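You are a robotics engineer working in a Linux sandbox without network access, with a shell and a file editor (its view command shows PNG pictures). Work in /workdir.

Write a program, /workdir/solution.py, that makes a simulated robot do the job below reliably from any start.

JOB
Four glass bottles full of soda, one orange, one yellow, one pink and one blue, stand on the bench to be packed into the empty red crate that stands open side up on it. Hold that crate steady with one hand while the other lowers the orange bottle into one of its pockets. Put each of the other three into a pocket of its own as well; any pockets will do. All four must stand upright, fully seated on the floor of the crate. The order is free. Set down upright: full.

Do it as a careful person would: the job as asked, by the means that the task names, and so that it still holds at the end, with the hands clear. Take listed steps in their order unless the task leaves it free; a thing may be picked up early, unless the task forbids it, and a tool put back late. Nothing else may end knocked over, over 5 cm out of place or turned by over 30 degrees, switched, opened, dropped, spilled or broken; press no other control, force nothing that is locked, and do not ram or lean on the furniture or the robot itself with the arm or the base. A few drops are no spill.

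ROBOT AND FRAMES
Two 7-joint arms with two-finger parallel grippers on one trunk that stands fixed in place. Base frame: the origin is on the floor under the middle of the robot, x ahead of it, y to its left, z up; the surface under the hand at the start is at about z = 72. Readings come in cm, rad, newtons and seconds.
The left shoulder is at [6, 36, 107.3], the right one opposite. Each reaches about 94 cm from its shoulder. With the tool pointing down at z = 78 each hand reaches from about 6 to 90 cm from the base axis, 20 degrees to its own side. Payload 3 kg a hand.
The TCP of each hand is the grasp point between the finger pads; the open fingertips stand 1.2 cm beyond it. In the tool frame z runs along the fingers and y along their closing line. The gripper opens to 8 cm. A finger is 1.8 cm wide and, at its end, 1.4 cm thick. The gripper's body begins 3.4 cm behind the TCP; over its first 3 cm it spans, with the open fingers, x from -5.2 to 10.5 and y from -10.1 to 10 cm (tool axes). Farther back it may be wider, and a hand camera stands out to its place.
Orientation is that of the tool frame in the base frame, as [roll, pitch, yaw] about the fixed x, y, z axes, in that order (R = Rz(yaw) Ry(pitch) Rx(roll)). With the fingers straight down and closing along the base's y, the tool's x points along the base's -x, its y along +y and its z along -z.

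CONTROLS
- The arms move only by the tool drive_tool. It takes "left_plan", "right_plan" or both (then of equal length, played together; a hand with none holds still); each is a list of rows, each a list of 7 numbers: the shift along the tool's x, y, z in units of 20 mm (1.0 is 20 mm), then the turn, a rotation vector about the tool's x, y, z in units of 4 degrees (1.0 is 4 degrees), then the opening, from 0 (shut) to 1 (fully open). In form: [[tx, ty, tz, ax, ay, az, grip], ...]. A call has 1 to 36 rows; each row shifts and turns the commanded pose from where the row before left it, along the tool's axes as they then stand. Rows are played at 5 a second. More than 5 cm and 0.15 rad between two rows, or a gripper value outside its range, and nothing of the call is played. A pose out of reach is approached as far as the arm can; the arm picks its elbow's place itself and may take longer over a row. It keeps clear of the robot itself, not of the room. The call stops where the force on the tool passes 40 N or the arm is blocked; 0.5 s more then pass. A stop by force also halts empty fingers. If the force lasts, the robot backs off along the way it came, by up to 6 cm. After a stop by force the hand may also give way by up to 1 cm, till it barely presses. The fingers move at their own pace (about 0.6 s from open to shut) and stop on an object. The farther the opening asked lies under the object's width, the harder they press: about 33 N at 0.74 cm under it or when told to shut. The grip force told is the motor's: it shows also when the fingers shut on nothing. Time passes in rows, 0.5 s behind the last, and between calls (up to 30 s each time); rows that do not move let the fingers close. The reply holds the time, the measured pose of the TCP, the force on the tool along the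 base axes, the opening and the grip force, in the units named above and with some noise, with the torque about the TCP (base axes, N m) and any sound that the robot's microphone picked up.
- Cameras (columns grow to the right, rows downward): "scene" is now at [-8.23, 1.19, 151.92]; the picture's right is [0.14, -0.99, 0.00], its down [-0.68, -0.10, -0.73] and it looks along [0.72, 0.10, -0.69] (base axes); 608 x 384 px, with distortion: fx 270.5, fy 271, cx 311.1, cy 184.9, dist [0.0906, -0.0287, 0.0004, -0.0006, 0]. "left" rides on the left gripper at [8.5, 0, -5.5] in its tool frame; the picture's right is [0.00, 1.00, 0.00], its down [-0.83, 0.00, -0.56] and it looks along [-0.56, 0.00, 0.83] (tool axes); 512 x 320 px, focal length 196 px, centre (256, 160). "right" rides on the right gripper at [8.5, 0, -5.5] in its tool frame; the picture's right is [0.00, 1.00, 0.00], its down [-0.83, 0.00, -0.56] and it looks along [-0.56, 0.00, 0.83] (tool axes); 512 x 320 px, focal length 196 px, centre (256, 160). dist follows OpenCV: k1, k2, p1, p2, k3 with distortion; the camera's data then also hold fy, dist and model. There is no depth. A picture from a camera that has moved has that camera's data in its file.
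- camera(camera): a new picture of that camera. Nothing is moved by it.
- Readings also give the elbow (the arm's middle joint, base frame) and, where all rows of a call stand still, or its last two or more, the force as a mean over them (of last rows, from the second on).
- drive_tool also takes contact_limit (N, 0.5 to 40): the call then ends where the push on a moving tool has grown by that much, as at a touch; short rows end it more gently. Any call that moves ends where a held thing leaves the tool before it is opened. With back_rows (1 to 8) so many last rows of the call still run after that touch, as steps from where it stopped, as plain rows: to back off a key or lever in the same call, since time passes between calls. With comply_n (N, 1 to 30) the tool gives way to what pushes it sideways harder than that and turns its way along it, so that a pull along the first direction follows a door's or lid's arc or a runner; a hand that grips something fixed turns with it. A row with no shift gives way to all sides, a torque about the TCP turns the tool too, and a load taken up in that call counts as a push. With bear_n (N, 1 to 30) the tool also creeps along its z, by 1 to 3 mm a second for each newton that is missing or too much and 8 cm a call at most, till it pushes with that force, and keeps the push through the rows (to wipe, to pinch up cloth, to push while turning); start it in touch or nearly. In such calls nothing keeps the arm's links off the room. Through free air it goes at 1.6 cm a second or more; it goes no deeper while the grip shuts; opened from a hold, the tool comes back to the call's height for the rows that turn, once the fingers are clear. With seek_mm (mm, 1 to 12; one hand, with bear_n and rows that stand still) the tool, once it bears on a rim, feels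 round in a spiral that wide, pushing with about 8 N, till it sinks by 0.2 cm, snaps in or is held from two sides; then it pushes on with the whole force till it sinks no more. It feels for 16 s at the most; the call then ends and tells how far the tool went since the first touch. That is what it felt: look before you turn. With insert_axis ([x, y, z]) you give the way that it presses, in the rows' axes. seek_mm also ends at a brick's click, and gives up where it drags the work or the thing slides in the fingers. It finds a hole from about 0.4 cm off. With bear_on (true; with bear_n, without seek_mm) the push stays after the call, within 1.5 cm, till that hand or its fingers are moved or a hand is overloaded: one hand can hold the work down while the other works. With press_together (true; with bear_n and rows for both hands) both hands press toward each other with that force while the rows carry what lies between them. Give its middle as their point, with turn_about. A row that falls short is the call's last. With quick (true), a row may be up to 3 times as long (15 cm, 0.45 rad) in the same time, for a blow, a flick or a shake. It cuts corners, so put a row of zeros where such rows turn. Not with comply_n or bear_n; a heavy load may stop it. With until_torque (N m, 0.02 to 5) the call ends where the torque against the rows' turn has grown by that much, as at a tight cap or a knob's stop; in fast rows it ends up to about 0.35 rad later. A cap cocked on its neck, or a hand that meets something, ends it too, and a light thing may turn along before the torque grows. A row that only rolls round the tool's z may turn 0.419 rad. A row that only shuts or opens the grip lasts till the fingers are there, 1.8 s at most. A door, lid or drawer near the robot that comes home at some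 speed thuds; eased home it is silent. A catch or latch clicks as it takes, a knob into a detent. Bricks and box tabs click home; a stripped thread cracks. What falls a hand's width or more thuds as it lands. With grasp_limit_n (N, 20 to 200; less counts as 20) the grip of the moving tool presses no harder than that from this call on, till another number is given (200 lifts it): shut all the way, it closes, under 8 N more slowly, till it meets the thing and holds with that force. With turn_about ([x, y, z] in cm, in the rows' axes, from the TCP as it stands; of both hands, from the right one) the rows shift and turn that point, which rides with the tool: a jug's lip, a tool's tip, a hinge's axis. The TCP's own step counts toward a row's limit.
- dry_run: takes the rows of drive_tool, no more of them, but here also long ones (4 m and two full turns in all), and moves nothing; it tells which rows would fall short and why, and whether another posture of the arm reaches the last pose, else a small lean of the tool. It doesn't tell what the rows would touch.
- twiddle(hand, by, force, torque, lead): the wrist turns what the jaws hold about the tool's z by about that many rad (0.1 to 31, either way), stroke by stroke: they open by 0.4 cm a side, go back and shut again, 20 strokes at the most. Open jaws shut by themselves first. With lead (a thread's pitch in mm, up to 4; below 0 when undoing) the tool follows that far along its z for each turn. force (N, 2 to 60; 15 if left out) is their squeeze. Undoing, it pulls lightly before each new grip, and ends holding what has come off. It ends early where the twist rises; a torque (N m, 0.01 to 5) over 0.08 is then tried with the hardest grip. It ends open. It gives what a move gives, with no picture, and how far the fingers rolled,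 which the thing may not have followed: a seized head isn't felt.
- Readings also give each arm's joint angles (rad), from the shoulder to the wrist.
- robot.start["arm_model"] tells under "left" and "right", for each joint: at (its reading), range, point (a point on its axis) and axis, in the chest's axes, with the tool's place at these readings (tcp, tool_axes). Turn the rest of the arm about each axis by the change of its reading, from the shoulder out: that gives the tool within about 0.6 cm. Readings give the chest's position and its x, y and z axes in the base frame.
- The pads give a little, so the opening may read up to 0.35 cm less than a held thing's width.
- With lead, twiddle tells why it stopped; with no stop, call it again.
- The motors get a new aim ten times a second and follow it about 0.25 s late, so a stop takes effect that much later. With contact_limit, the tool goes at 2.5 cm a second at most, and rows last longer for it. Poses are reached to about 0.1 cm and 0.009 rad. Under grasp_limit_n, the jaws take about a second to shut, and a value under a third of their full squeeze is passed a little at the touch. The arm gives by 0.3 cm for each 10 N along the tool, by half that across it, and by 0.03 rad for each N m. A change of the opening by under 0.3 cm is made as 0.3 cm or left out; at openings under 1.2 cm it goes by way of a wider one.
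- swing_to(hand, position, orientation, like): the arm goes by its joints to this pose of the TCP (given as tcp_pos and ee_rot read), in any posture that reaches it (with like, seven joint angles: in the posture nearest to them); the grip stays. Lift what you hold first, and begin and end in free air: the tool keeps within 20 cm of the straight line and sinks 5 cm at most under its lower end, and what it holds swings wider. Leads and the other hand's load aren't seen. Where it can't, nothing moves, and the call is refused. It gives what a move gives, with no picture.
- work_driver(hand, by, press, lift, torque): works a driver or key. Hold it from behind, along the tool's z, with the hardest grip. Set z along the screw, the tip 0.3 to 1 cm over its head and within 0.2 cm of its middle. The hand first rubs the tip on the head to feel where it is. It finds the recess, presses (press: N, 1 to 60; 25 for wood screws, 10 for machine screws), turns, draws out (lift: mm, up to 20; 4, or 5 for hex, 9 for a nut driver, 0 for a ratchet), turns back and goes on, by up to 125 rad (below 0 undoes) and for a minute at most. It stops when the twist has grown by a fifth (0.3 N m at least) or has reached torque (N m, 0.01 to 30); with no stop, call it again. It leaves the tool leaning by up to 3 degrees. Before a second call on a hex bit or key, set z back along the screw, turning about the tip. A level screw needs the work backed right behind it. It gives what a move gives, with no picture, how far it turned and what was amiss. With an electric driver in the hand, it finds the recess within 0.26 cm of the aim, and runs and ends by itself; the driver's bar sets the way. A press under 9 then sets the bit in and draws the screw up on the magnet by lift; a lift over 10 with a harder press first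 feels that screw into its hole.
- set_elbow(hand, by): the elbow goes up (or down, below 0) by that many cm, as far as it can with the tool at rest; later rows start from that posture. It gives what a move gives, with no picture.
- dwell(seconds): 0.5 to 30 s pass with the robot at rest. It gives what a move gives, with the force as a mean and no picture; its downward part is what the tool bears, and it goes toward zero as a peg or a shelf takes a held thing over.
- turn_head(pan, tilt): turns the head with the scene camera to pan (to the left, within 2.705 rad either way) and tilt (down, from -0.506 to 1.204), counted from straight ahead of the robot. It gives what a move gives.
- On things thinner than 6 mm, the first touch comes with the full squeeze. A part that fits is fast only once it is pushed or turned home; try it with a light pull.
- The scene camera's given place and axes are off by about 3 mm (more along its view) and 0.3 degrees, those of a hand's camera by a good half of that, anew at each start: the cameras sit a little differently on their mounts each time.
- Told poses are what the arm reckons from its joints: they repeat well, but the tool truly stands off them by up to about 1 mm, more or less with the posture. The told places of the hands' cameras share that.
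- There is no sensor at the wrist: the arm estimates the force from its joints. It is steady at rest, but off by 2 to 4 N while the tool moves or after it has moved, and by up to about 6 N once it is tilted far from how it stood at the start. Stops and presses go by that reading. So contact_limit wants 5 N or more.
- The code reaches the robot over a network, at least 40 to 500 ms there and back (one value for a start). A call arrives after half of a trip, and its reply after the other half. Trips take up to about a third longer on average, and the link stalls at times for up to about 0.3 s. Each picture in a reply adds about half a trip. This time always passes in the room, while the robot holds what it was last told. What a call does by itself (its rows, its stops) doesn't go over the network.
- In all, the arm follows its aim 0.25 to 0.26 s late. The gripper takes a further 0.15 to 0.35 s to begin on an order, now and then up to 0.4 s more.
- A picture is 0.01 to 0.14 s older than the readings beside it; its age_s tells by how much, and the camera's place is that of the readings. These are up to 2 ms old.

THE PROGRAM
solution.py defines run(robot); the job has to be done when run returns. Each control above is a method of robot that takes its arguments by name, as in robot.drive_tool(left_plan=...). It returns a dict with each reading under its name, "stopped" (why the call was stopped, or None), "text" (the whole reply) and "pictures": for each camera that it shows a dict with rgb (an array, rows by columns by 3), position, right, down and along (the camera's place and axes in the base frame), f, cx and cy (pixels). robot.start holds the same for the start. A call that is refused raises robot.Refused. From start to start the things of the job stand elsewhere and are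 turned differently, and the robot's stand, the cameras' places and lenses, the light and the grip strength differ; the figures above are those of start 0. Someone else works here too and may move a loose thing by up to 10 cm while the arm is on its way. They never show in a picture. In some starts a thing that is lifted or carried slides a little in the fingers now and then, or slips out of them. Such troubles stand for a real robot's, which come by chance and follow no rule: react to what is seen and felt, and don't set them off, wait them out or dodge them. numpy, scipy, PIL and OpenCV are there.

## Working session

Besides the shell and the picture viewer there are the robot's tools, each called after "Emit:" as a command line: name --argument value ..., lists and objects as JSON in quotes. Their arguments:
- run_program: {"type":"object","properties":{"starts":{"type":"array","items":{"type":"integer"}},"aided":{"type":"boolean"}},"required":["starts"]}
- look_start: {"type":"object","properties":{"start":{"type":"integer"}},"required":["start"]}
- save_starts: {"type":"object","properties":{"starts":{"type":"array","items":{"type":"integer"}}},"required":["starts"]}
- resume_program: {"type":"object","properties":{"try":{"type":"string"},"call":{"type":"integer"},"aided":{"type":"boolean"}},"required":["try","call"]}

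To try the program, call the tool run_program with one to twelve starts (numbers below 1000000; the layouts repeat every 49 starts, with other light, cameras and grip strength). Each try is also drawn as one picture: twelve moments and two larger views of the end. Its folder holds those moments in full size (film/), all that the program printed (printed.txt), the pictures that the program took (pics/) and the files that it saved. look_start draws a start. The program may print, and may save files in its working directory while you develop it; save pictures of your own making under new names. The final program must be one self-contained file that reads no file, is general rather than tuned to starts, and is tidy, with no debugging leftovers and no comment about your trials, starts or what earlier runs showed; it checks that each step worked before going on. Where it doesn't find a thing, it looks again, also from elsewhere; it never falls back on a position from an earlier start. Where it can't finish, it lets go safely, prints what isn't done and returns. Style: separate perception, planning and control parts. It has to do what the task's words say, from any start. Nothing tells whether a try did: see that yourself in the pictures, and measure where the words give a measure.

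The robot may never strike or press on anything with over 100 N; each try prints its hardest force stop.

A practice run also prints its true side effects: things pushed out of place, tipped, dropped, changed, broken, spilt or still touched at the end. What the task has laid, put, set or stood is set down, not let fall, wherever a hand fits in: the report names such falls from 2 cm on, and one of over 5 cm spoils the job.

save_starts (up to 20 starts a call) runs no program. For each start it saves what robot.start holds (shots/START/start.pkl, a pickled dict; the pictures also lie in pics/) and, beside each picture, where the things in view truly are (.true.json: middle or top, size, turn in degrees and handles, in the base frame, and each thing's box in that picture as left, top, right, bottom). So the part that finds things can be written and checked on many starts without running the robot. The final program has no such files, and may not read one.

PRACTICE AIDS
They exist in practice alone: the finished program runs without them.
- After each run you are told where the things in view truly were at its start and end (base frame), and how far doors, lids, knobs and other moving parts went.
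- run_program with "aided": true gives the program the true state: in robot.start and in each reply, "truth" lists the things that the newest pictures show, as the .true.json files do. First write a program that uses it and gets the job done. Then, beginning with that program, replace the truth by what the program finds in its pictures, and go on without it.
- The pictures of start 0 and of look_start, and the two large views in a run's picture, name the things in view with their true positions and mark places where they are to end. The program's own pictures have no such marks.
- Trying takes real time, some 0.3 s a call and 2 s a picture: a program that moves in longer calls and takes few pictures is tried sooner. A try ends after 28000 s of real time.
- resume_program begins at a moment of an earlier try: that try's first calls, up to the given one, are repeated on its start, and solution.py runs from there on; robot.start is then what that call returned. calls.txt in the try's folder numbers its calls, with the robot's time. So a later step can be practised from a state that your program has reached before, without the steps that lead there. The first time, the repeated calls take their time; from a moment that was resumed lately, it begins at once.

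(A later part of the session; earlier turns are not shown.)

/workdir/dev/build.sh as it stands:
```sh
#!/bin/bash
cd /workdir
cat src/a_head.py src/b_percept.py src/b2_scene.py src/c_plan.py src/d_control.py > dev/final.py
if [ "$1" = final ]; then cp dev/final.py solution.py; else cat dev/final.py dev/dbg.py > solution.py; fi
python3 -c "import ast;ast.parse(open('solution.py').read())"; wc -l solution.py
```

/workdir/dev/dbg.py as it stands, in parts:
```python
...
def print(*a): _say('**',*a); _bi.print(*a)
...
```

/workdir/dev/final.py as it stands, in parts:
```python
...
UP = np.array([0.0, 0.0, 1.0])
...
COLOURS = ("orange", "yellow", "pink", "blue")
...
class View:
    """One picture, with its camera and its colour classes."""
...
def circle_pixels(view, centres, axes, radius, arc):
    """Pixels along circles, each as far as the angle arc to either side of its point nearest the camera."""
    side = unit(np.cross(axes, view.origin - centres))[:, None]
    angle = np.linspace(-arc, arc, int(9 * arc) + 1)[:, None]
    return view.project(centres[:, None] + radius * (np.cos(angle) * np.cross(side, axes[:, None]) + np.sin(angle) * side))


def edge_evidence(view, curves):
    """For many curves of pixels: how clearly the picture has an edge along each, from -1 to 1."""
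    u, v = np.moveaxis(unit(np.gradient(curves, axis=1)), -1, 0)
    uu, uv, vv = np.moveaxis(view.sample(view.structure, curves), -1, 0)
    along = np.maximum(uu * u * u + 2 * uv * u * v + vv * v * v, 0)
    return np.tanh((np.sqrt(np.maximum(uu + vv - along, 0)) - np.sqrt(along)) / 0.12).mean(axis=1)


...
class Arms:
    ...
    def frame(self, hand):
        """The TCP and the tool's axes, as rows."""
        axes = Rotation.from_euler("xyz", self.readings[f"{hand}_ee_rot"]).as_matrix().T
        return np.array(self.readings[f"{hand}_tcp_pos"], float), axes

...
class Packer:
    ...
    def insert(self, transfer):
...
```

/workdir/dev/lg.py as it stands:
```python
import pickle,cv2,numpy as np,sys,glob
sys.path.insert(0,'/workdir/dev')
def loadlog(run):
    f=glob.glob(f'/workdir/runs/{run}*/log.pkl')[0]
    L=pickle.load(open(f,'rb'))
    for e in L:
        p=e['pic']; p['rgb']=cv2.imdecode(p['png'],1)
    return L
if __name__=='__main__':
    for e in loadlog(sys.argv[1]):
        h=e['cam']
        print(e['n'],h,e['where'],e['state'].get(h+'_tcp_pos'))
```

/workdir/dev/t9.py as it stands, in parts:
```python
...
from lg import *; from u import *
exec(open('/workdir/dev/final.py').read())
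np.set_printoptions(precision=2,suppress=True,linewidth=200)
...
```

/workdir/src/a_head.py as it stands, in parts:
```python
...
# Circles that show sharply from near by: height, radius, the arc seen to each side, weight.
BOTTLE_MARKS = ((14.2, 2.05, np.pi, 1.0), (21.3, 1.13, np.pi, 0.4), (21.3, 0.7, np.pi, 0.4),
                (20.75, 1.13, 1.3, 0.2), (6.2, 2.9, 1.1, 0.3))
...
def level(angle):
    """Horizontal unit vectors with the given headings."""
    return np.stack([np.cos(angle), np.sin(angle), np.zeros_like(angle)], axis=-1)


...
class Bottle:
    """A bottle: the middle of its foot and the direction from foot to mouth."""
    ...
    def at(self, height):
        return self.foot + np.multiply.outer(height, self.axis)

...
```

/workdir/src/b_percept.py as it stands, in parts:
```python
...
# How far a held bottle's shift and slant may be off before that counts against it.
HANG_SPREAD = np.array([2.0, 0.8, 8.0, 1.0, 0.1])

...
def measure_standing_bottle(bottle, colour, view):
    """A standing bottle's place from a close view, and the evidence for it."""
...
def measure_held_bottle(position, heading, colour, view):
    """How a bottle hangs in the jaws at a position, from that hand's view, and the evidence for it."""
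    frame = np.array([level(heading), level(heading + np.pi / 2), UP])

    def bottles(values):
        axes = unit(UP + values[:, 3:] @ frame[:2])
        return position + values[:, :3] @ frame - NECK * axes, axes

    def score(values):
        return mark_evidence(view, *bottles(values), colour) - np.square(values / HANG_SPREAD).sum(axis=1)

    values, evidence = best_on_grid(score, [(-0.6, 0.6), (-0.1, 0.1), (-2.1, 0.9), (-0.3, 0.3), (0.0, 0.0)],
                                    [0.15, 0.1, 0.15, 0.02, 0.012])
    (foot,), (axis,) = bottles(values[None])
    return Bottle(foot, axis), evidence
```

```bash
cd /workdir && for s in 2 3 4 5; do echo == $s; grep -n "MOVED\|\*\*\|stopped\|heard\|sound" runs/007_start$s/dbg.txt | cut -c1-200; done
```

```text
== 2
64:  #47 t108.5 pack/insert/feel l n15 [48.38, 13.51, 93.57] F[1.1, 0.2, -6.0] w3.61 q7 -0.304 stopped in row 10 (left hand): the force on the tool changed by as much as was asked; the commanded pose 
73:** The orange bottle stands in pocket (1, 2).
109:  #81 t182.8 pack/insert/feel l n15 [54.46, 5.83, 94.28] F[0.3, 0.2, -6.6] w3.34 q7 -1.567 stopped in row 8 (left hand): the force on the tool changed by as much as was asked; the commanded pose n
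114:      T yellow [54.8, 6.5, 84.2] tilt 0 yaw -79.0 MOVED from [54.7, 6.4, 84.2]
116:** The yellow bottle stands in pocket (2, 1).
150:  #111 t246.3 pack/insert/feel r n13 [61.92, 13.08, 93.74] F[0.4, 1.0, -3.3] w3.59 q7 -0.159 stopped in row 7 (right hand): the force on the tool changed by as much as was asked; the commanded pos
154:      T pink [61.9, 12.9, 84.2] tilt 0 yaw -45.0 MOVED from [61.9, 13.1, 84.3]
157:** The pink bottle stands in pocket (3, 2).
193:  #144 t310.6 pack/insert/feel r n13 [55.19, 13.22, 93.93] F[-3.0, -0.3, -3.8] w3.42 q7 -0.07 stopped in row 7 (right hand): the force on the tool changed by as much as was asked; the commanded po
199:** The blue bottle stands in pocket (2, 2).
== 3
37:      T crate [63.4, 0.0, 89.5] tilt 0 yaw -177.0 MOVED from [63.3, 0.0, 89.5]
46:      T crate [63.4, 0.0, 89.5] tilt 0 yaw -178.0 MOVED from [63.4, 0.0, 89.5]
66:  #47 t102.1 pack/insert/feel l n15 [73.54, 3.61, 93.63] F[1.7, 0.4, -4.0] w3.6 q7 1.403 stopped in row 11 (left hand): the force on the tool changed by as much as was asked; the commanded pose now
70:      T orange [73.5, 3.6, 84.2] tilt 0 yaw -158.0 MOVED from [73.6, 3.7, 84.2]
73:** Setback: the orange bottle isn't under the hand.
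127:  #93 t203.0 pack/insert/feel l n13 [59.8, -3.65, 93.73] F[0.4, 1.1, -4.3] w3.53 q7 -0.166 stopped in row 10 (left hand): the force on the tool changed by as much as was asked; the commanded pose 
133:** The yellow bottle stands in pocket (2, 1).
168:  #125 t266.7 pack/insert/feel r n14 [53.14, 2.71, 93.67] F[-1.3, 0.6, -4.5] w3.56 q7 -1.869 stopped in row 9 (right hand): the force on the tool changed by as much as was asked; the commanded pos
172:      T pink [53.1, 2.8, 84.2] tilt 0 yaw 39.0 MOVED from [53.0, 2.9, 84.3]
175:** The pink bottle stands in pocket (1, 2).
208:  #156 t325.3 pack/insert/feel r n13 [60.24, 3.42, 93.66] F[-1.3, -1.3, -5.2] w3.6 q7 -0.387 stopped in row 7 (right hand): the force on the tool changed by as much as was asked; the commanded pos
212:      T blue [59.9, 2.9, 84.2] tilt 0 yaw -74.0 MOVED from [60.1, 3.2, 84.3]
215:** The blue bottle stands in pocket (2, 2).
== 4
65:  #48 t106.8 pack/insert/feel l n13 [67.4, 1.36, 93.6] F[0.2, -0.2, -4.3] w3.61 q7 0.583 stopped in row 9 (left hand): the force on the tool changed by as much as was asked; the commanded pose now 
75:** The orange bottle stands in pocket (2, 2).
107:  #81 t172.7 pack/insert/feel l n35 [67.16, -5.36, 103.46] F[0.5, -0.2, -4.9] w3.52 q7 -0.014 stopped in row 20 (left hand): the force on the tool changed by as much as was asked; the commanded po
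116:  #86 t183.5 pack/insert/feel l n14 [67.06, -6.01, 93.84] F[-0.2, -0.8, -3.8] w3.51 q7 0.003 stopped in row 10 (left hand): the force on the tool changed by as much as was asked; the commanded pos
120:      T yellow [67.1, -5.9, 84.2] tilt 0 yaw 25.0 MOVED from [66.9, -5.9, 84.2]
123:** The yellow bottle stands in pocket (3, 2).
158:  #117 t246.1 pack/insert/feel r n14 [60.22, 1.58, 94.22] F[0.0, -0.3, -7.6] w3.34 q7 -0.11 stopped in row 8 (right hand): the force on the tool changed by as much as was asked; the commanded pose
164:** The pink bottle stands in pocket (2, 1).
198:  #149 t307.1 pack/insert/feel r n15 [60.56, -5.25, 93.75] F[1.8, -0.2, -5.4] w3.46 q7 -0.211 stopped in row 10 (right hand): the force on the tool changed by as much as was asked; the commanded p
204:** The blue bottle stands in pocket (3, 1).
== 5
62:  #46 t100.2 pack/insert/feel l n14 [62.23, 9.89, 93.93] F[-1.6, 0.1, -3.3] w3.39 q7 1.602 stopped in row 7 (left hand): the force on the tool changed by as much as was asked; the commanded pose no
66:      T orange [62.2, 9.4, 84.2] tilt 0 yaw -52.0 MOVED from [62.1, 9.6, 84.2]
72:** The orange bottle stands in pocket (4, 2).
107:  #80 t168.4 pack/insert/feel l n14 [50.06, -0.26, 94.28] F[-1.4, 0.5, -4.9] w3.35 q7 0.035 stopped in row 9 (left hand): the force on the tool changed by as much as was asked; the commanded pose 
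113:** The yellow bottle stands in pocket (2, 1).
146:  #110 t228.7 pack/insert/feel r n13 [55.35, 8.24, 93.62] F[-0.4, 0.6, -5.2] w3.55 q7 -0.405 stopped in row 8 (right hand): the force on the tool changed by as much as was asked; the commanded pos
150:      T pink [55.0, 7.9, 84.2] tilt 0 yaw -88.0 MOVED from [55.1, 7.9, 84.2]
153:** The pink bottle stands in pocket (3, 2).
188:  #142 t286.2 pack/insert/feel r n14 [48.57, 6.76, 93.59] F[0.7, -0.6, -5.2] w3.59 q7 -0.328 stopped in row 9 (right hand): the force on the tool changed by as much as was asked; the commanded pos
194:** The blue bottle stands in pocket (2, 2).
```

```bash
cd /workdir && for s in 2 3 4 5; do echo == $s; grep "measure_" runs/007_start$s/dbg.txt | sed 's/measure_//; s/_bottle//; s/\[[0-9.]*s\]//; s/  */ /g' | cut -c1-130; done
```

```text
== 2
 >28 standing orange [63.84 42.79 72. ] ev 1.21 err [-0.16 -0.21 0. ] ttilt 0 (stale) 
 >31 standing orange [63.99 42.89 72. ] ev 1.71 err [-0.01 -0.11 0. ] ttilt 0 (stale) 
 >34 standing orange [63.99 42.94 72. ] ev 1.57 err [-0.01 -0.06 0. ] ttilt 0 (stale) 
 >37 held orange d [-0.06 0.06 0.08] tilt 1.1 ev 1.52 err [-0.16 0.21 2.57] ttilt 0 (stale) 
 >39 held orange d [-0.03 -0.1 0. ] tilt 0.4 ev 1.92 err [-0.14 -0.2 -0.07] ttilt 1 
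 >41 held orange d [ 0.01 -0.04 -0.04] tilt 0.6 ev 1.87 err [-0.04 -0.14 -0.08] ttilt 1 
 >43 held orange d [-0.11 0. 0.07] tilt 0.9 ev 1.92 err [-0.15 -0.03 -0. ] ttilt 1 
 >48 held orange d [-0.12 0.09 0.11] tilt 0.6 ev 1.61 err [-0.17 -0.09 0.08] ttilt 0 
 >51 standing orange [48.29 13.53 72.8 ] ev 1.35 err [-0.11 -0.17 0. ] ttilt 0 
 >61 standing yellow [63.85 32.99 72. ] ev 1.76 err [-0.15 -0.01 0. ] ttilt 0 
 >64 standing yellow [63.85 32.96 72. ] ev 2.00 err [-0.15 -0.04 0. ] ttilt 0 (stale) 
 >67 standing yellow [63.78 32.76 72. ] ev 1.94 err [-0.22 -0.24 0. ] ttilt 0 (stale) 
 >71 held yellow d [-0.03 0.1 -0.11] tilt 0.3 ev 1.92 err [-0.33 -0.2 2.34] ttilt 0 (stale) 
 >73 held yellow d [-0.04 0.03 -0.26] tilt 3.7 ev 1.92 err [0.07 0.15 0.04] ttilt 0 
 >75 held yellow d [-0.1 -0.04 -0.45] tilt 0.8 ev 2.01 err [-0.36 -0.32 -0.12] ttilt 1 
 >77 held yellow d [ 0.1 0.45 -0.11] tilt 0.9 ev 1.98 err [-0.08 -0.19 0.1 ] ttilt 1 
 >82 held yellow d [-0.16 -0.05 -0.79] tilt 1.5 ev 1.93 err [-0.35 -0.28 -0.1 ] ttilt 1 
 >85 standing yellow [54.67 6.55 72.8 ] ev 1.35 err [-0.13 0.05 0. ] ttilt 0 
 >92 standing pink [ 45.08 -27.19 72. ] ev 1.15 err [-0.22 -0.29 0. ] ttilt 0 
 >95 standing pink [ 45.08 -27.12 72. ] ev 1.58 err [-0.22 -0.22 0. ] ttilt 0 
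 >98 standing pink [ 45.08 -27.07 72. ] ev 1.40 err [-0.22 -0.17 0. ] ttilt 0 
 >101 held pink d [-0.1 -0.17 0.04] tilt 1.1 ev 1.58 err [-0.25 -0.2 0.08] ttilt 0 
 >103 held pink d [-0.17 -0.25 0.11] tilt 1.4 ev 1.61 err [-0.26 -0.23 0.15] ttilt 0 
 >105 held pink d [-0.08 -0.18 0.07] tilt 1.0 ev 1.68 err [-0.3 -0.25 0.13] ttilt 0 
 >107 held pink d [-0.4 -0.35 0.3 ] tilt 2.1 ev 1.75 err [-0.2 -0.29 0.34] ttilt 0 
 >112 held pink d [-0.2 -0.32 0.15] tilt 0.8 ev 1.34 err [-0.31 -0.36 0.19] ttilt 1 
 >115 standing pink [61.43 12.52 72.8 ] ev 1.32 err [-0.27 -0.38 0. ] ttilt 0 
 >124 standing blue [ 63.96 -27.87 72. ] ev 1.41 err [-0.04 0.13 0. ] ttilt 0 
 >127 standing blue [ 63.76 -28.24 72. ] ev 1.83 err [-0.24 -0.24 0. ] ttilt 0 
 >130 standing blue [ 63.78 -28.24 72. ] ev 1.57 err [-0.22 -0.24 0. ] ttilt 0 
 >134 held blue d [ 0.01 0.04 -0.19] tilt 0.9 ev 1.71 err [-0.23 -0.06 -0.18] ttilt 0 
 >136 held blue d [-0.08 -0.08 -0.04] tilt 1.7 ev 1.99 err [-0.19 -0.16 0.09] ttilt 0 
 >138 held blue d [ 0.04 0.01 -0.53] tilt 0.7 ev 1.84 err [-0.16 -0.19 -0.18] ttilt 0 
 >140 held blue d [-0.37 -0.28 0.04] tilt 1.8 ev 1.72 err [-0.34 -0.29 0.27] ttilt 0 
 >145 held blue d [ 0.1 0.16 -0.64] tilt 0.9 ev 1.27 err [-0.24 0.03 -0.31] ttilt 0 
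 >148 standing blue [55.15 13.3 72.8 ] ev 1.24 err [-0.25 -0.1 0. ] ttilt 0 
== 3
 >28 standing orange [60.34 29.69 72. ] ev 1.18 err [-0.26 -0.71 0. ] ttilt 0 
 >31 standing orange [60.59 30.21 72. ] ev 1.30 err [-0.01 -0.19 0. ] ttilt 0 
 >34 standing orange [60.51 30.19 72. ] ev 1.30 err [-0.09 -0.21 0. ] ttilt 0 
 >37 held orange d [ 0.03 -0.08 0. ] tilt 1.2 ev 1.42 err [ 0.04 -0.06 -0.09] ttilt 1 
 >39 held orange d [-0.1 -0.21 0.07] tilt 2.1 ev 1.52 err [-0.03 -0.19 0.1 ] ttilt 0 
 >41 held orange d [-0.29 -0.24 0.22] tilt 2.3 ev 1.55 err [-0.17 -0.16 0.27] ttilt 0 
 >43 held orange d [ 0.07 -0.07 -0. ] tilt 0.9 ev 1.58 err [ 0.02 -0.07 -0.06] ttilt 2 
 >48 held orange d [-0.13 -0.29 0.34] tilt 0.2 ev 1.28 err [-0.17 -0.4 0.37] ttilt 1 
 >51 standing orange [75.54 5.64 72.8 ] ev 0.88 err [2.14 2.04 0. ] ttilt 0 
 >73 standing yellow [75.45 30.06 72. ] ev 1.15 err [-0.05 0.26 0. ] ttilt 0 
 >76 standing yellow [75.48 29.89 72. ] ev 1.66 err [-0.02 0.09 0. ] ttilt 0 
 >79 standing yellow [75.45 29.81 72. ] ev 1.53 err [-0.05 0.01 0. ] ttilt 0 
 >83 held yellow d [ 0.12 -0.09 -0.22] tilt 0.4 ev 1.61 err [ 0.26 -0.05 -0.15] ttilt 0 
 >85 held yellow d [-0.1 -0.04 -0.11] tilt 1.1 ev 1.79 err [ 0.01 -0.09 -0.03] ttilt 1 
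 >87 held yellow d [-0.04 0.01 -0.53] tilt 3.4 ev 1.54 err [ 0.32 -0.31 -0.46] ttilt 1 
 >89 held yellow d [ 0.01 -0.04 -0.26] tilt 1.4 ev 1.70 err [ 0.18 -0.03 -0.15] ttilt 1 
 >94 held yellow d [-0.4 0.4 0.34] tilt 0.9 ev 1.25 err [-0.19 0.26 0.47] ttilt 0 
 >97 standing yellow [59.9 -3.6 72.8] ev 0.96 err [ 0.2 -0. 0. ] ttilt 0 
 >105 standing pink [ 65.61 -21.25 72. ] ev 1.32 err [ 0.11 -0.15 0. ] ttilt 0 
 >108 standing pink [ 65.46 -21.1 72. ] ev 1.49 err [-0.04 -0. 0. ] ttilt 0 
 >111 standing pink [ 65.43 -21.55 72. ] ev 1.43 err [-0.07 -0.45 0. ] ttilt 0 
 >115 held pink d [-0.03 0.3 -0.08] tilt 1.8 ev 1.57 err [ 0.02 0.13 -0.12] ttilt 0 
 >117 held pink d [-0.04 0.52 -0.15] tilt 0.4 ev 1.59 err [-0.06 -0.01 -0.12] ttilt 0 
 >119 held pink d [-0.08 0.14 -0.11] tilt 2.9 ev 1.50 err [-0. 0.11 -0.08] ttilt 0 
 >121 held pink d [-0.09 0.12 -0.08] tilt 0.3 ev 1.55 err [ 0.05 0.14 -0.05] ttilt 2 
 >126 held pink d [ 0.04 -0.01 0.52] tilt 2.0 ev 1.15 err [ 0.47 -0.38 0.5 ] ttilt 1 
 >129 standing pink [53.19 2.85 72.8 ] ev 1.43 err [-0.01 0.05 0. ] ttilt 0 
 >137 standing blue [ 82.6 -24.04 72. ] ev 1.38 err [-0. -0.04 0. ] ttilt 0 
 >140 standing blue [ 82.57 -24.07 72. ] ev 1.48 err [-0.03 -0.07 0. ] ttilt 0 
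 >143 standing blue [ 82.67 -24.02 72. ] ev 1.27 err [ 0.07 -0.02 0. ] ttilt 0 
 >147 held blue d [ 0.06 0.14 -0.26] tilt 0.9 ev 1.43 err [ 0.19 0.19 -0.26] ttilt 0 
 >149 held blue d [-0.14 -0.4 0.19] tilt 2.0 ev 1.64 err [-0.07 -0.11 0.21] ttilt 0 
 >151 held blue d [-0.17 -0.38 0.19] tilt 1.5 ev 1.63 err [-0.13 -0.14 0.18] ttilt 0 
 >153 held blue d [-0.28 -0.44 0.34] tilt 0.8 ev 1.64 err [-0.14 -0.22 0.31] ttilt 1 
 >157 held blue d [ 0.04 0.06 -0.19] tilt 1.0 ev 1.09 err [ 0.17 0.12 -0.23] ttilt 2 
 >160 standing blue [61.87 5.22 72.8 ] ev 1.19 err [1.97 2.22 0. ] ttilt 0 
== 4
 >28 standing orange [42.92 24.71 72. ] ev 1.21 err [-0.18 -0.09 0. ] ttilt 0 
 >31 standing orange [43.15 24.73 72. ] ev 1.61 err [ 0.05 -0.07 0. ] ttilt 0 
 >34 standing orange [43.32 24.83 72. ] ev 1.42 err [0.22 0.03 0. ] ttilt 0 
 >38 held orange d [-0.11 0.03 0.11] tilt 0.2 ev 1.51 err [0.09 0.12 0.1 ] ttilt 0 
 >40 held orange d [-0.04 -0.03 0.04] tilt 0.6 ev 1.62 err [ 0.15 -0. 0.08] ttilt 1 
 >42 held orange d [-0.19 -0.02 0.11] tilt 1.4 ev 1.79 err [ 0.01 -0.05 0.18] ttilt 1 
 >44 held orange d [-0.15 0.03 0.11] tilt 0.6 ev 1.86 err [0.02 0.05 0.13] ttilt 1 
 >49 held orange d [-0.23 -0.02 0.15] tilt 0.7 ev 1.63 err [-0.02 -0.02 0.15] ttilt 0 
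 >52 standing orange [66.91 1.15 72.8 ] ev 1.69 err [-0.19 -0.15 0. ] ttilt 0 
 >63 standing yellow [59.76 31.56 72. ] ev 1.47 err [-0.24 0.06 0. ] ttilt 0 
 >66 standing yellow [59.99 31.54 72. ] ev 1.92 err [-0.01 0.04 0. ] ttilt 0 (stale) 
 >69 standing yellow [60.11 31.41 72. ] ev 1.68 err [ 0.11 -0.09 0. ] ttilt 0 (stale) 
 >73 held yellow d [-0.15 0.01 0.15] tilt 0.6 ev 1.56 err [-0.2 -0.1 2.64] ttilt 0 (stale) 
 >75 held yellow d [-0.15 0.12 0.19] tilt 2.3 ev 1.87 err [-0.42 0.34 0.17] ttilt 1 
 >77 held yellow d [-0.06 -0.02 -0.22] tilt 0.9 ev 1.98 err [ 0.04 -0.13 0.01] ttilt 1 
 >79 held yellow d [-0.19 0.12 -0.11] tilt 0.9 ev 2.00 err [ 0.08 -0.14 0.14] ttilt 1 
 >82 held yellow d [-0.11 -0.01 -0.19] tilt 1.7 ev 2.01 err [ 0.15 -0.02 0.08] ttilt 1 
 >87 held yellow d [-0.3 0.1 -0.07] tilt 0.4 ev 1.56 err [-0.14 -0.08 0.17] ttilt 1 
 >90 standing yellow [66.76 -5.74 72.8 ] ev 1.26 err [-0.34 0.16 0. ] ttilt 0 
 >98 standing pink [ 48.04 -32.91 72. ] ev 1.35 err [0.04 0.09 0. ] ttilt 0 
 >101 standing pink [ 48.01 -32.89 72. ] ev 1.69 err [0.01 0.11 0. ] ttilt 0 
 >104 standing pink [ 48.04 -32.86 72. ] ev 1.85 err [0.04 0.14 0. ] ttilt 0 
 >107 held pink d [-0. 0.11 -0.15] tilt 0.6 ev 1.89 err [ 0.12 0.3 -0.05] ttilt 0 
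 >109 held pink d [ 0.02 0.09 -0.26] tilt 0.3 ev 1.97 err [ 0.03 0.33 -0.07] ttilt 1 
 >111 held pink d [ 0.01 0.04 -0.19] tilt 1.1 ev 1.91 err [ 0.1 0.26 -0.09] ttilt 1 
 >113 held pink d [ 0.09 0.12 -0.34] tilt 1.1 ev 2.07 err [ 0.25 0.28 -0.17] ttilt 1 
 >118 held pink d [-0.34 -0.19 -0.11] tilt 0.4 ev 1.60 err [-0.14 -0.02 0.51] ttilt 0 
 >121 standing pink [60.41 1.85 72.8 ] ev 1.25 err [0.31 0.45 0. ] ttilt 0 
 >130 standing blue [ 62.1 -45.44 72. ] ev 1.32 err [0.1 0.16 0. ] ttilt 0 
 >133 standing blue [ 62.05 -45.49 72. ] ev 1.78 err [0.05 0.11 0. ] ttilt 0 
 >136 standing blue [ 62.18 -45.49 72. ] ev 1.86 err [0.18 0.11 0. ] ttilt 0 
 >140 held blue d [ 0. 0.06 -0.04] tilt 0.9 ev 1.93 err [ 0.1 0.3 -0.03] ttilt 0 
 >142 held blue d [ 0.03 0.08 -0.04] tilt 1.1 ev 2.02 err [ 0.18 0.34 -0.1 ] ttilt 0 
 >144 held blue d [-0.11 -0.11 0.04] tilt 1.2 ev 2.01 err [0.03 0.14 0.07] ttilt 0 
 >146 held blue d [ 0.01 0.04 -0.08] tilt 0.9 ev 2.06 err [ 0.18 0.17 -0.04] ttilt 1 
 >150 held blue d [-0.14 -0.07 0. ] tilt 0.3 ev 1.42 err [0.05 0.11 0.15] ttilt 0 
 >153 standing blue [60.39 -5.17 72.8 ] ev 1.19 err [-0.01 0.23 0. ] ttilt 0 
== 5
 >27 standing orange [53.36 42.32 72. ] ev 1.12 err [ 0.06 -0.48 0. ] ttilt 0 (stale) 
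 >30 standing orange [53.26 42.99 72. ] ev 1.30 err [-0.04 0.19 0. ] ttilt 0 (stale) 
 >33 standing orange [53.26 43.04 72. ] ev 1.34 err [-0.04 0.24 0. ] ttilt 0 (stale) 
 >37 held orange d [ 0.15 0.18 -0.71] tilt 0.3 ev 1.29 err [0.05 0.46 1.75] ttilt 0 (stale) 
 >39 held orange d [-0.11 -0.28 0.04] tilt 0.3 ev 1.54 err [-0.24 -0.11 0.27] ttilt 1 
 >41 held orange d [-0.27 -0.23 -0.04] tilt 1.9 ev 1.66 err [-0.13 -0. 0.21] ttilt 1 
 >43 held orange d [-0.41 -0.4 0.22] tilt 0.2 ev 1.74 err [-0.33 -0.14 0.49] ttilt 1 
 >47 held orange d [-0.15 0.01 -0.19] tilt 0.3 ev 1.73 err [-0.04 0.26 0.14] ttilt 1 
 >50 standing orange [61.96 9.36 72.8 ] ev 1.49 err [-0.24 -0.04 0. ] ttilt 0 
 >61 standing yellow [58.96 33.19 72. ] ev 1.50 err [-0.04 0.19 0. ] ttilt 0 
 >64 standing yellow [59.19 33.06 72. ] ev 1.93 err [0.19 0.06 0. ] ttilt 0 (stale) 
 >67 standing yellow [59.29 32.86 72. ] ev 1.69 err [ 0.29 -0.14 0. ] ttilt 0 (stale) 
 >71 held yellow d [ 0.06 0.08 -0.08] tilt 0.7 ev 1.74 err [0.34 0.07 2.38] ttilt 0 (stale) 
 >73 held yellow d [-0.1 0.19 0. ] tilt 0.3 ev 1.92 err [0.1 0.23 0.14] ttilt 1 
 >75 held yellow d [-0.05 0.17 -0.56] tilt 0.8 ev 1.78 err [0.14 0.1 0.05] ttilt 0 
 >77 held yellow d [-0.25 0.28 -0.52] tilt 1.2 ev 2.03 err [0.13 0.13 0.11] ttilt 1 
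 >81 held yellow d [-0.08 0.14 -0.79] tilt 1.0 ev 1.69 err [ 0.33 -0.07 -0.11] ttilt 0 
 >84 standing yellow [49.54 0.1 72.8 ] ev 1.20 err [-0.16 -0. 0. ] ttilt 0 
 >91 standing pink [ 55.84 -36.88 72. ] ev 1.14 err [-0.26 -0.28 0. ] ttilt 0 
 >94 standing pink [ 56.22 -36.63 72. ] ev 1.68 err [ 0.12 -0.03 0. ] ttilt 0 
 >97 standing pink [ 56.29 -36.43 72. ] ev 1.63 err [0.19 0.17 0. ] ttilt 0 
 >101 held pink d [-0.1 -0.37 0.19] tilt 0.3 ev 1.78 err [ 0.16 -0.07 0.15] ttilt 1 
 >103 held pink d [-0.05 -0.27 0.19] tilt 0.7 ev 1.96 err [0.14 0.03 0.19] ttilt 1 
 >105 held pink d [-0.04 -0.31 0.19] tilt 0.9 ev 1.86 err [0.18 0.03 0.18] ttilt 1 
 >107 held pink d [-0.02 -0.28 0.15] tilt 0.6 ev 1.99 err [0.11 0.06 0.16] ttilt 1 
 >111 held pink d [-0.03 -0.24 0.08] tilt 0.5 ev 1.47 err [0.14 0.14 0.1 ] ttilt 1 
 >114 standing pink [54.73 7.56 72.8 ] ev 1.19 err [-0.37 -0.34 0. ] ttilt 0 
 >122 standing blue [ 53.64 -21.12 72. ] ev 1.48 err [-0.06 -0.22 0. ] ttilt 0 
 >125 standing blue [ 53.82 -20.82 72. ] ev 1.85 err [0.12 0.08 0. ] ttilt 0 
 >128 standing blue [ 53.92 -20.67 72. ] ev 1.83 err [0.22 0.23 0. ] ttilt 0 
 >132 held blue d [-0.02 -0.32 0.19] tilt 0.3 ev 1.80 err [ 0.15 -0.01 0.18] ttilt 0 
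 >134 held blue d [-0.04 -0.18 0.11] tilt 0.3 ev 2.09 err [0.02 0.12 0.09] ttilt 1 
 >136 held blue d [ 0.05 -0.02 -0.04] tilt 1.4 ev 1.94 err [ 0.26 0.4 -0.01] ttilt 1 
 >138 held blue d [-0.03 -0.24 0.15] tilt 0.9 ev 1.91 err [0.15 0.02 0.19] ttilt 1 
 >143 held blue d [-0.01 -0.2 0.11] tilt 1.1 ev 1.50 err [0.02 0.17 0.1 ] ttilt 0 
 >146 standing blue [48.51 6.7 72.8 ] ev 1.23 err [0.01 0.3 0. ] ttilt 0 
```

```bash
cd /workdir; sed -n 84,116p runs/007_start2/dbg.txt | grep -v ">" | sed 's/pack\///; s/  */ /g' | cut -c1-135; echo; sed -n 38,68p runs/007_start5/dbg.txt | grep -v ">" | sed 's/pack\///; s/  */ /g' | cut -c1-135
```

```text
 #65 t146.4 grasp/follow l n1 [63.83, 32.93, 98.28] F[0.1, -0.1, -0.8] w6.4 q7 -2.196 
 #66 t149.4 grasp/feel l n11 [63.87, 32.95, 92.72] F[1.0, -0.3, 0.3] w6.4 q7 -2.244 
 #68 t150.8 grasp/follow l n1 [63.77, 32.74, 92.86] F[-1.7, 0.3, -1.1] w6.4 q7 -2.238 
 #69 t152.3 grasp/set_gap l n1 [63.79, 32.74, 92.87] F[-2.0, -0.3, -1.4] w3.53 q7 -2.238 
 #70 t154.4 carry/follow l n7 [63.7, 32.75, 95.25] F[0.7, 0.4, -6.5] w3.51 q7 -2.22 
 #72 t160.0 carry/follow l n19 [63.78, 32.61, 130.78] F[1.2, -0.7, -7.4] w3.4 q7 -2.094 
 T yellow [64.0, 33.0, 121.1] tilt 0 yaw -85.0 in left [ 1.51 -0. 9.57]
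 #74 t165.0 carry/follow l n16 [54.48, 6.39, 130.83] F[0.2, 1.0, -8.3] w3.4 q7 -1.497 
 T yellow [54.7, 6.8, 121.2] tilt 1 yaw -80.0 in left [ 1.47 -0.01 9.53]
 #76 t169.8 carry/follow l n14 [55.0, 6.08, 112.61] F[0.1, -0.9, -6.1] w3.4 q7 -1.536 
 T yellow [55.1, 6.5, 103.0] tilt 1 yaw -80.0 in left [ 1.46 -0.04 9.51]
 #78 t171.7 carry/follow l n1 [54.46, 5.89, 112.43] F[0.1, 0.3, -7.6] w3.4 q7 -1.522 
 T yellow [54.7, 6.4, 102.8] tilt 1 yaw -80.0 in left [1.52 0. 9.53]
 #79 t172.6 insert/follow l n1 [54.47, 5.72, 112.42] F[-0.3, -0.4, -7.2] w3.4 q7 -1.522 
 T yellow [54.7, 6.3, 102.8] tilt 2 yaw -81.0 in left [ 1.47 -0.09 9.53]
 #80 t180.6 insert/feel l n36 [54.48, 5.86, 95.06] F[-0.7, 1.7, -7.0] w3.34 q7 -1.567 
 T yellow [54.6, 6.4, 85.0] tilt 1 yaw -79.0 in left [ 1.52 -0.06 9.96]
 #81 t182.8 insert/feel l n15 [54.46, 5.83, 94.28] F[0.3, 0.2, -6.6] w3.34 q7 -1.567 stopped in row 8 (left hand): the force on the too
 T yellow [54.7, 6.3, 84.2] tilt 1 yaw -79.0 in left [1.49 0. 9.98]
 #83 t185.1 let_go/set_gap l n1 [54.41, 5.79, 94.31] F[-1.4, 0.0, -0.3] w5.24 q7 -1.567 
 #84 t188.8 let_go/follow l n15 [54.36, 5.85, 115.97] F[-0.3, -0.1, -0.8] w5.24 q7 -1.508 
 T yellow [54.8, 6.5, 84.2] tilt 0 yaw -79.0 MOVED from [54.7, 6.4, 84.2]
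** The yellow bottle stands in pocket (2, 1).

 #29 t65.6 grasp/feel l n18 [53.45, 42.35, 98.35] F[-2.0, 0.1, 2.2] w6.4 q7 1.189 
 #31 t66.6 grasp/follow l n1 [53.24, 42.97, 98.26] F[-0.9, -0.2, 1.5] w6.4 q7 1.183 
 #32 t69.4 grasp/feel l n11 [53.3, 42.99, 92.86] F[-0.5, 0.3, 1.8] w6.4 q7 1.192 
 #34 t70.4 grasp/follow l n1 [53.2, 43.01, 92.81] F[0.5, 0.6, 1.2] w6.4 q7 1.19 
 #35 t72.1 grasp/set_gap l n1 [53.25, 43.01, 92.84] F[0.5, 0.3, 3.6] w3.59 q7 1.192 
 #36 t74.0 carry/follow l n7 [53.18, 43.03, 95.26] F[0.3, 0.4, -6.2] w3.59 q7 1.178 
 #38 t79.5 carry/follow l n19 [53.15, 42.93, 130.73] F[0.2, 0.0, -7.2] w3.43 q7 1.082 
 T orange [53.3, 42.8, 121.1] tilt 1 yaw -41.0 in left [ 1.04 -0.15 9.57]
 #40 t84.4 carry/follow l n18 [61.99, 9.55, 130.64] F[-0.7, 2.1, -5.4] w3.43 q7 1.503 
 T orange [62.1, 9.5, 120.9] tilt 1 yaw -53.0 in left [ 1.05 -0.15 9.68]
 #42 t88.8 carry/follow l n14 [61.96, 9.88, 112.36] F[-0.5, -0.8, -5.2] w3.39 q7 1.52 
 T orange [61.9, 9.6, 102.7] tilt 1 yaw -52.0 in left [ 1.03 -0.11 9.61]
 #44 t90.7 carry/follow l n1 [62.18, 9.89, 112.06] F[-0.7, 0.3, -5.1] w3.39 q7 1.52 
 T orange [62.1, 9.6, 102.4] tilt 1 yaw -52.0 in left [ 1.05 -0.1 9.61]
 #45 t98.3 insert/feel l n35 [62.2, 9.91, 94.5] F[-0.3, 0.0, -4.2] w3.39 q7 1.599 
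 T orange [62.1, 9.6, 84.8] tilt 1 yaw -52.0 in left [ 1.08 -0.1 9.64]
 #46 t100.2 insert/feel l n14 [62.23, 9.89, 93.93] F[-1.6, 0.1, -3.3] w3.39 q7 1.602 stopped in row 7 (left hand): the force on the too
 T orange [62.1, 9.6, 84.2] tilt 1 yaw -52.0 in left [ 1.08 -0.06 9.67]
 #48 t102.5 let_go/set_gap l n1 [62.14, 9.89, 93.95] F[-1.2, 0.0, 1.7] w5.23 q7 1.602 
 T orange [62.2, 9.4, 84.2] tilt 0 yaw -52.0 MOVED from [62.1, 9.6, 84.2]
 #49 t106.3 let_go/follow l n16 [62.06, 9.92, 116.03] F[1.3, -0.7, -0.5] w5.23 q7 1.504 
```

```bash
cd /workdir && cat > dev/t10.py <<'EOF'
import sys,time; sys.path.insert(0,'/workdir/dev')
from lg import *; from u import *
exec(open('/workdir/dev/final.py').read())
np.set_printoptions(precision=2,suppress=True,linewidth=200)
# edge evidence maps over (z, r) for standing bottles seen from grasp height, aligned by the ring
zs=np.arange(0,23.01,0.1); acc={}
for run in ['006_start0','007_start2','007_start3','007_start4','007_start5']:
  for e in loadlog(run):
    if 'grasp/refit' not in e['where']: continue
    h=e['cam']; st=e['state']; pos=np.array(st[h+'_tcp_pos'])
    if pos[2]>100: continue
    c=min(COLOURS,key=lambda c:np.linalg.norm(pos-9.4*UP-e['truth'][c]['centre'])); t=e['truth'][c]
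    v=View(e['pic']); foot=np.array(t['centre'])-11.4*UP
    key='low' if pos[2]<95 else 'high'
    for name,r,arc in (('near2.9',2.9,0.9),('full2.05',2.05,np.pi),('near2.05',2.05,1.0),('near1.13',1.13,1.0),('full1.13',1.13,np.pi),('full.7',.7,np.pi)):
        ev=edge_evidence(v,circle_pixels(v,foot+zs[:,None]*UP,np.tile(UP,(len(zs),1)),r,arc))
        acc.setdefault((name,key),[]).append(ev)
im=[]
for k in sorted(acc):
    a=np.array(acc[k]); m=a.mean(0)
    pk=[i for i in range(1,len(m)-1) if m[i]>m[i-1] and m[i]>=m[i+1] and m[i]>0.25]
    print(k,len(a),[(round(float(zs[i]),1),round(float(m[i]),2)) for i in pk])
EOF
export OMP_NUM_THREADS=1 OPENBLAS_NUM_THREADS=1; python3 dev/t10.py
```

```text
('full.7', 'high') 20 [(20.9, 0.4), (21.4, 0.36)]
('full.7', 'low') 18 []
('full1.13', 'high') 20 [(20.9, 0.42), (21.3, 0.47), (22.9, 0.25)]
('full1.13', 'low') 18 [(21.4, 0.27)]
('full2.05', 'high') 20 [(14.3, 0.44)]
('full2.05', 'low') 18 [(14.4, 0.48)]
('near1.13', 'high') 20 [(11.3, 0.32), (11.9, 0.26), (21.1, 0.5), (21.4, 0.48)]
('near1.13', 'low') 18 [(1.2, 0.37), (1.5, 0.36), (12.2, 0.31), (12.5, 0.32), (21.0, 0.38), (21.4, 0.33)]
('near2.05', 'high') 20 [(2.5, 0.53), (5.8, 0.27), (14.0, 0.47)]
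('near2.05', 'low') 18 [(1.6, 0.34), (3.3, 0.55), (5.5, 0.33), (14.1, 0.48)]
('near2.9', 'high') 20 [(2.5, 0.76), (6.8, 0.64), (10.7, 0.25), (10.9, 0.26)]
('near2.9', 'low') 18 [(2.4, 0.73), (3.3, 0.75), (4.8, 0.51), (7.0, 0.61)]
```

```bash
cd /workdir && python3 - <<'EOF'
p='src/a_head.py'; s=open(p).read()
a=s.index('BOTTLE_MARKS = '); b=s.index('NECK = ')
s=s[:a]+'''BOTTLE_MARKS = ((14.25, 2.05, np.pi, 1.0), (21.35, 1.13, np.pi, 0.4), (21.35, 0.7, np.pi, 0.3),
                (21.0, 1.13, 1.1, 0.2), (6.9, 2.9, 0.9, 0.3), (2.45, 2.9, 0.9, 0.3))
'''+s[b:]
open(p,'w').write(s)
p='src/b_percept.py'; s=open(p).read()
s=s.replace('HANG_SPREAD = np.array([2.0, 0.8, 8.0, 1.0, 0.1])','HANG_SPREAD = np.array([0.8, 0.8, 8.0, 0.5, 0.1])')
s=s.replace('''[(-0.6, 0.6), (-0.1, 0.1), (-2.1, 0.9), (-0.3, 0.3), (0.0, 0.0)],
                                    [0.15, 0.1, 0.15, 0.02, 0.012])''','''[(-0.3, 0.3), (-0.1, 0.1), (-2.1, 0.6), (-0.24, 0.24), (0.0, 0.0)],
                                    [0.15, 0.1, 0.15, 0.012, 0.012])''')
open(p,'w').write(s)
EOF
dev/build.sh
cat > dev/t9.py <<'EOF'
import sys,time; sys.path.insert(0,'/workdir/dev')
from lg import *; from u import *
exec(open('/workdir/dev/final.py').read())
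np.set_printoptions(precision=2,suppress=True,linewidth=200)
R={}
for run in sys.argv[1:]:
  for e in loadlog(run):
    h=e['cam']; st=e['state']
    if h=='scene': continue
    pos=np.array(st[h+'_tcp_pos']); x,y,z=Rm(st[h+'_ee_rot']).T; hd=np.arctan2(y[0],-y[1]); F=np.array([level(hd),level(hd+np.pi/2),UP])
    cs=[c for c in COLOURS if c in e['truth']]
    c=min(cs,key=lambda c:np.linalg.norm((pos-9.4*UP-e['truth'][c]['centre'])*[1,1,.1])); t=e['truth'][c]
    if 'look_at_load' in e['where']:
        if c not in e.get('fresh',[c]) or abs(pos[2]-9.4-t['centre'][2])>1.2: continue
        b,ev=measure_held_bottle(pos,hd,c,View(e['pic'])); k='held' if 'insert' not in e['where'] else 'seated'
    elif 'refit_bottle' in e['where']:
        b,ev=measure_standing_bottle(Bottle(np.array(t['centre'])-11.4*UP),c,View(e['pic'])); k='incrate' if 'grasp' not in e['where'] else 'free' if pos[2]>110 else 'high' if pos[2]>95 else 'low'
    else: continue
    R.setdefault(k,[]).append([*(F@(b.at(11.4)-t['centre'])),np.degrees(b.tilt),ev])
for k,a in R.items():
    a=np.array(a); print(k,len(a),'mean',a.mean(0),'sd',a.std(0),'maxabs',np.abs(a).max(0),'min ev %.2f'%a[:,4].min())
EOF
export OMP_NUM_THREADS=1 OPENBLAS_NUM_THREADS=1; python3 dev/t9.py 006_start0 007_start{2,3,4,5}
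```

```text
1258 solution.py
free 24 mean [0.06 0.   0.   0.   1.46] sd [0.15 0.13 0.   0.   0.17] maxabs [0.37 0.23 0.   0.   1.93] min ev 1.22
high 20 mean [ 0.06 -0.01  0.    0.    1.88] sd [0.13 0.07 0.   0.   0.2 ] maxabs [0.39 0.15 0.   0.   2.31] min ev 1.42
low 18 mean [ 0.05 -0.02  0.    0.    1.77] sd [0.2  0.08 0.   0.   0.22] maxabs [0.62 0.16 0.   0.   2.13] min ev 1.36
held 66 mean [-0.04 -0.01 -0.04  1.04  2.01] sd [0.16 0.09 0.13 0.51 0.18] maxabs [0.46 0.27 0.33 2.46 2.4 ] min ev 1.65
seated 19 mean [-0.11 -0.02 -0.03  0.99  1.53] sd [0.23 0.12 0.18 0.71 0.22] maxabs [0.57 0.26 0.43 2.92 1.91] min ev 1.10
incrate 18 mean [-0.17  0.03  0.    0.    1.3 ] sd [0.72 0.22 0.   0.   0.2 ] maxabs [2.91 0.53 0.   0.   1.79] min ev 0.83
```

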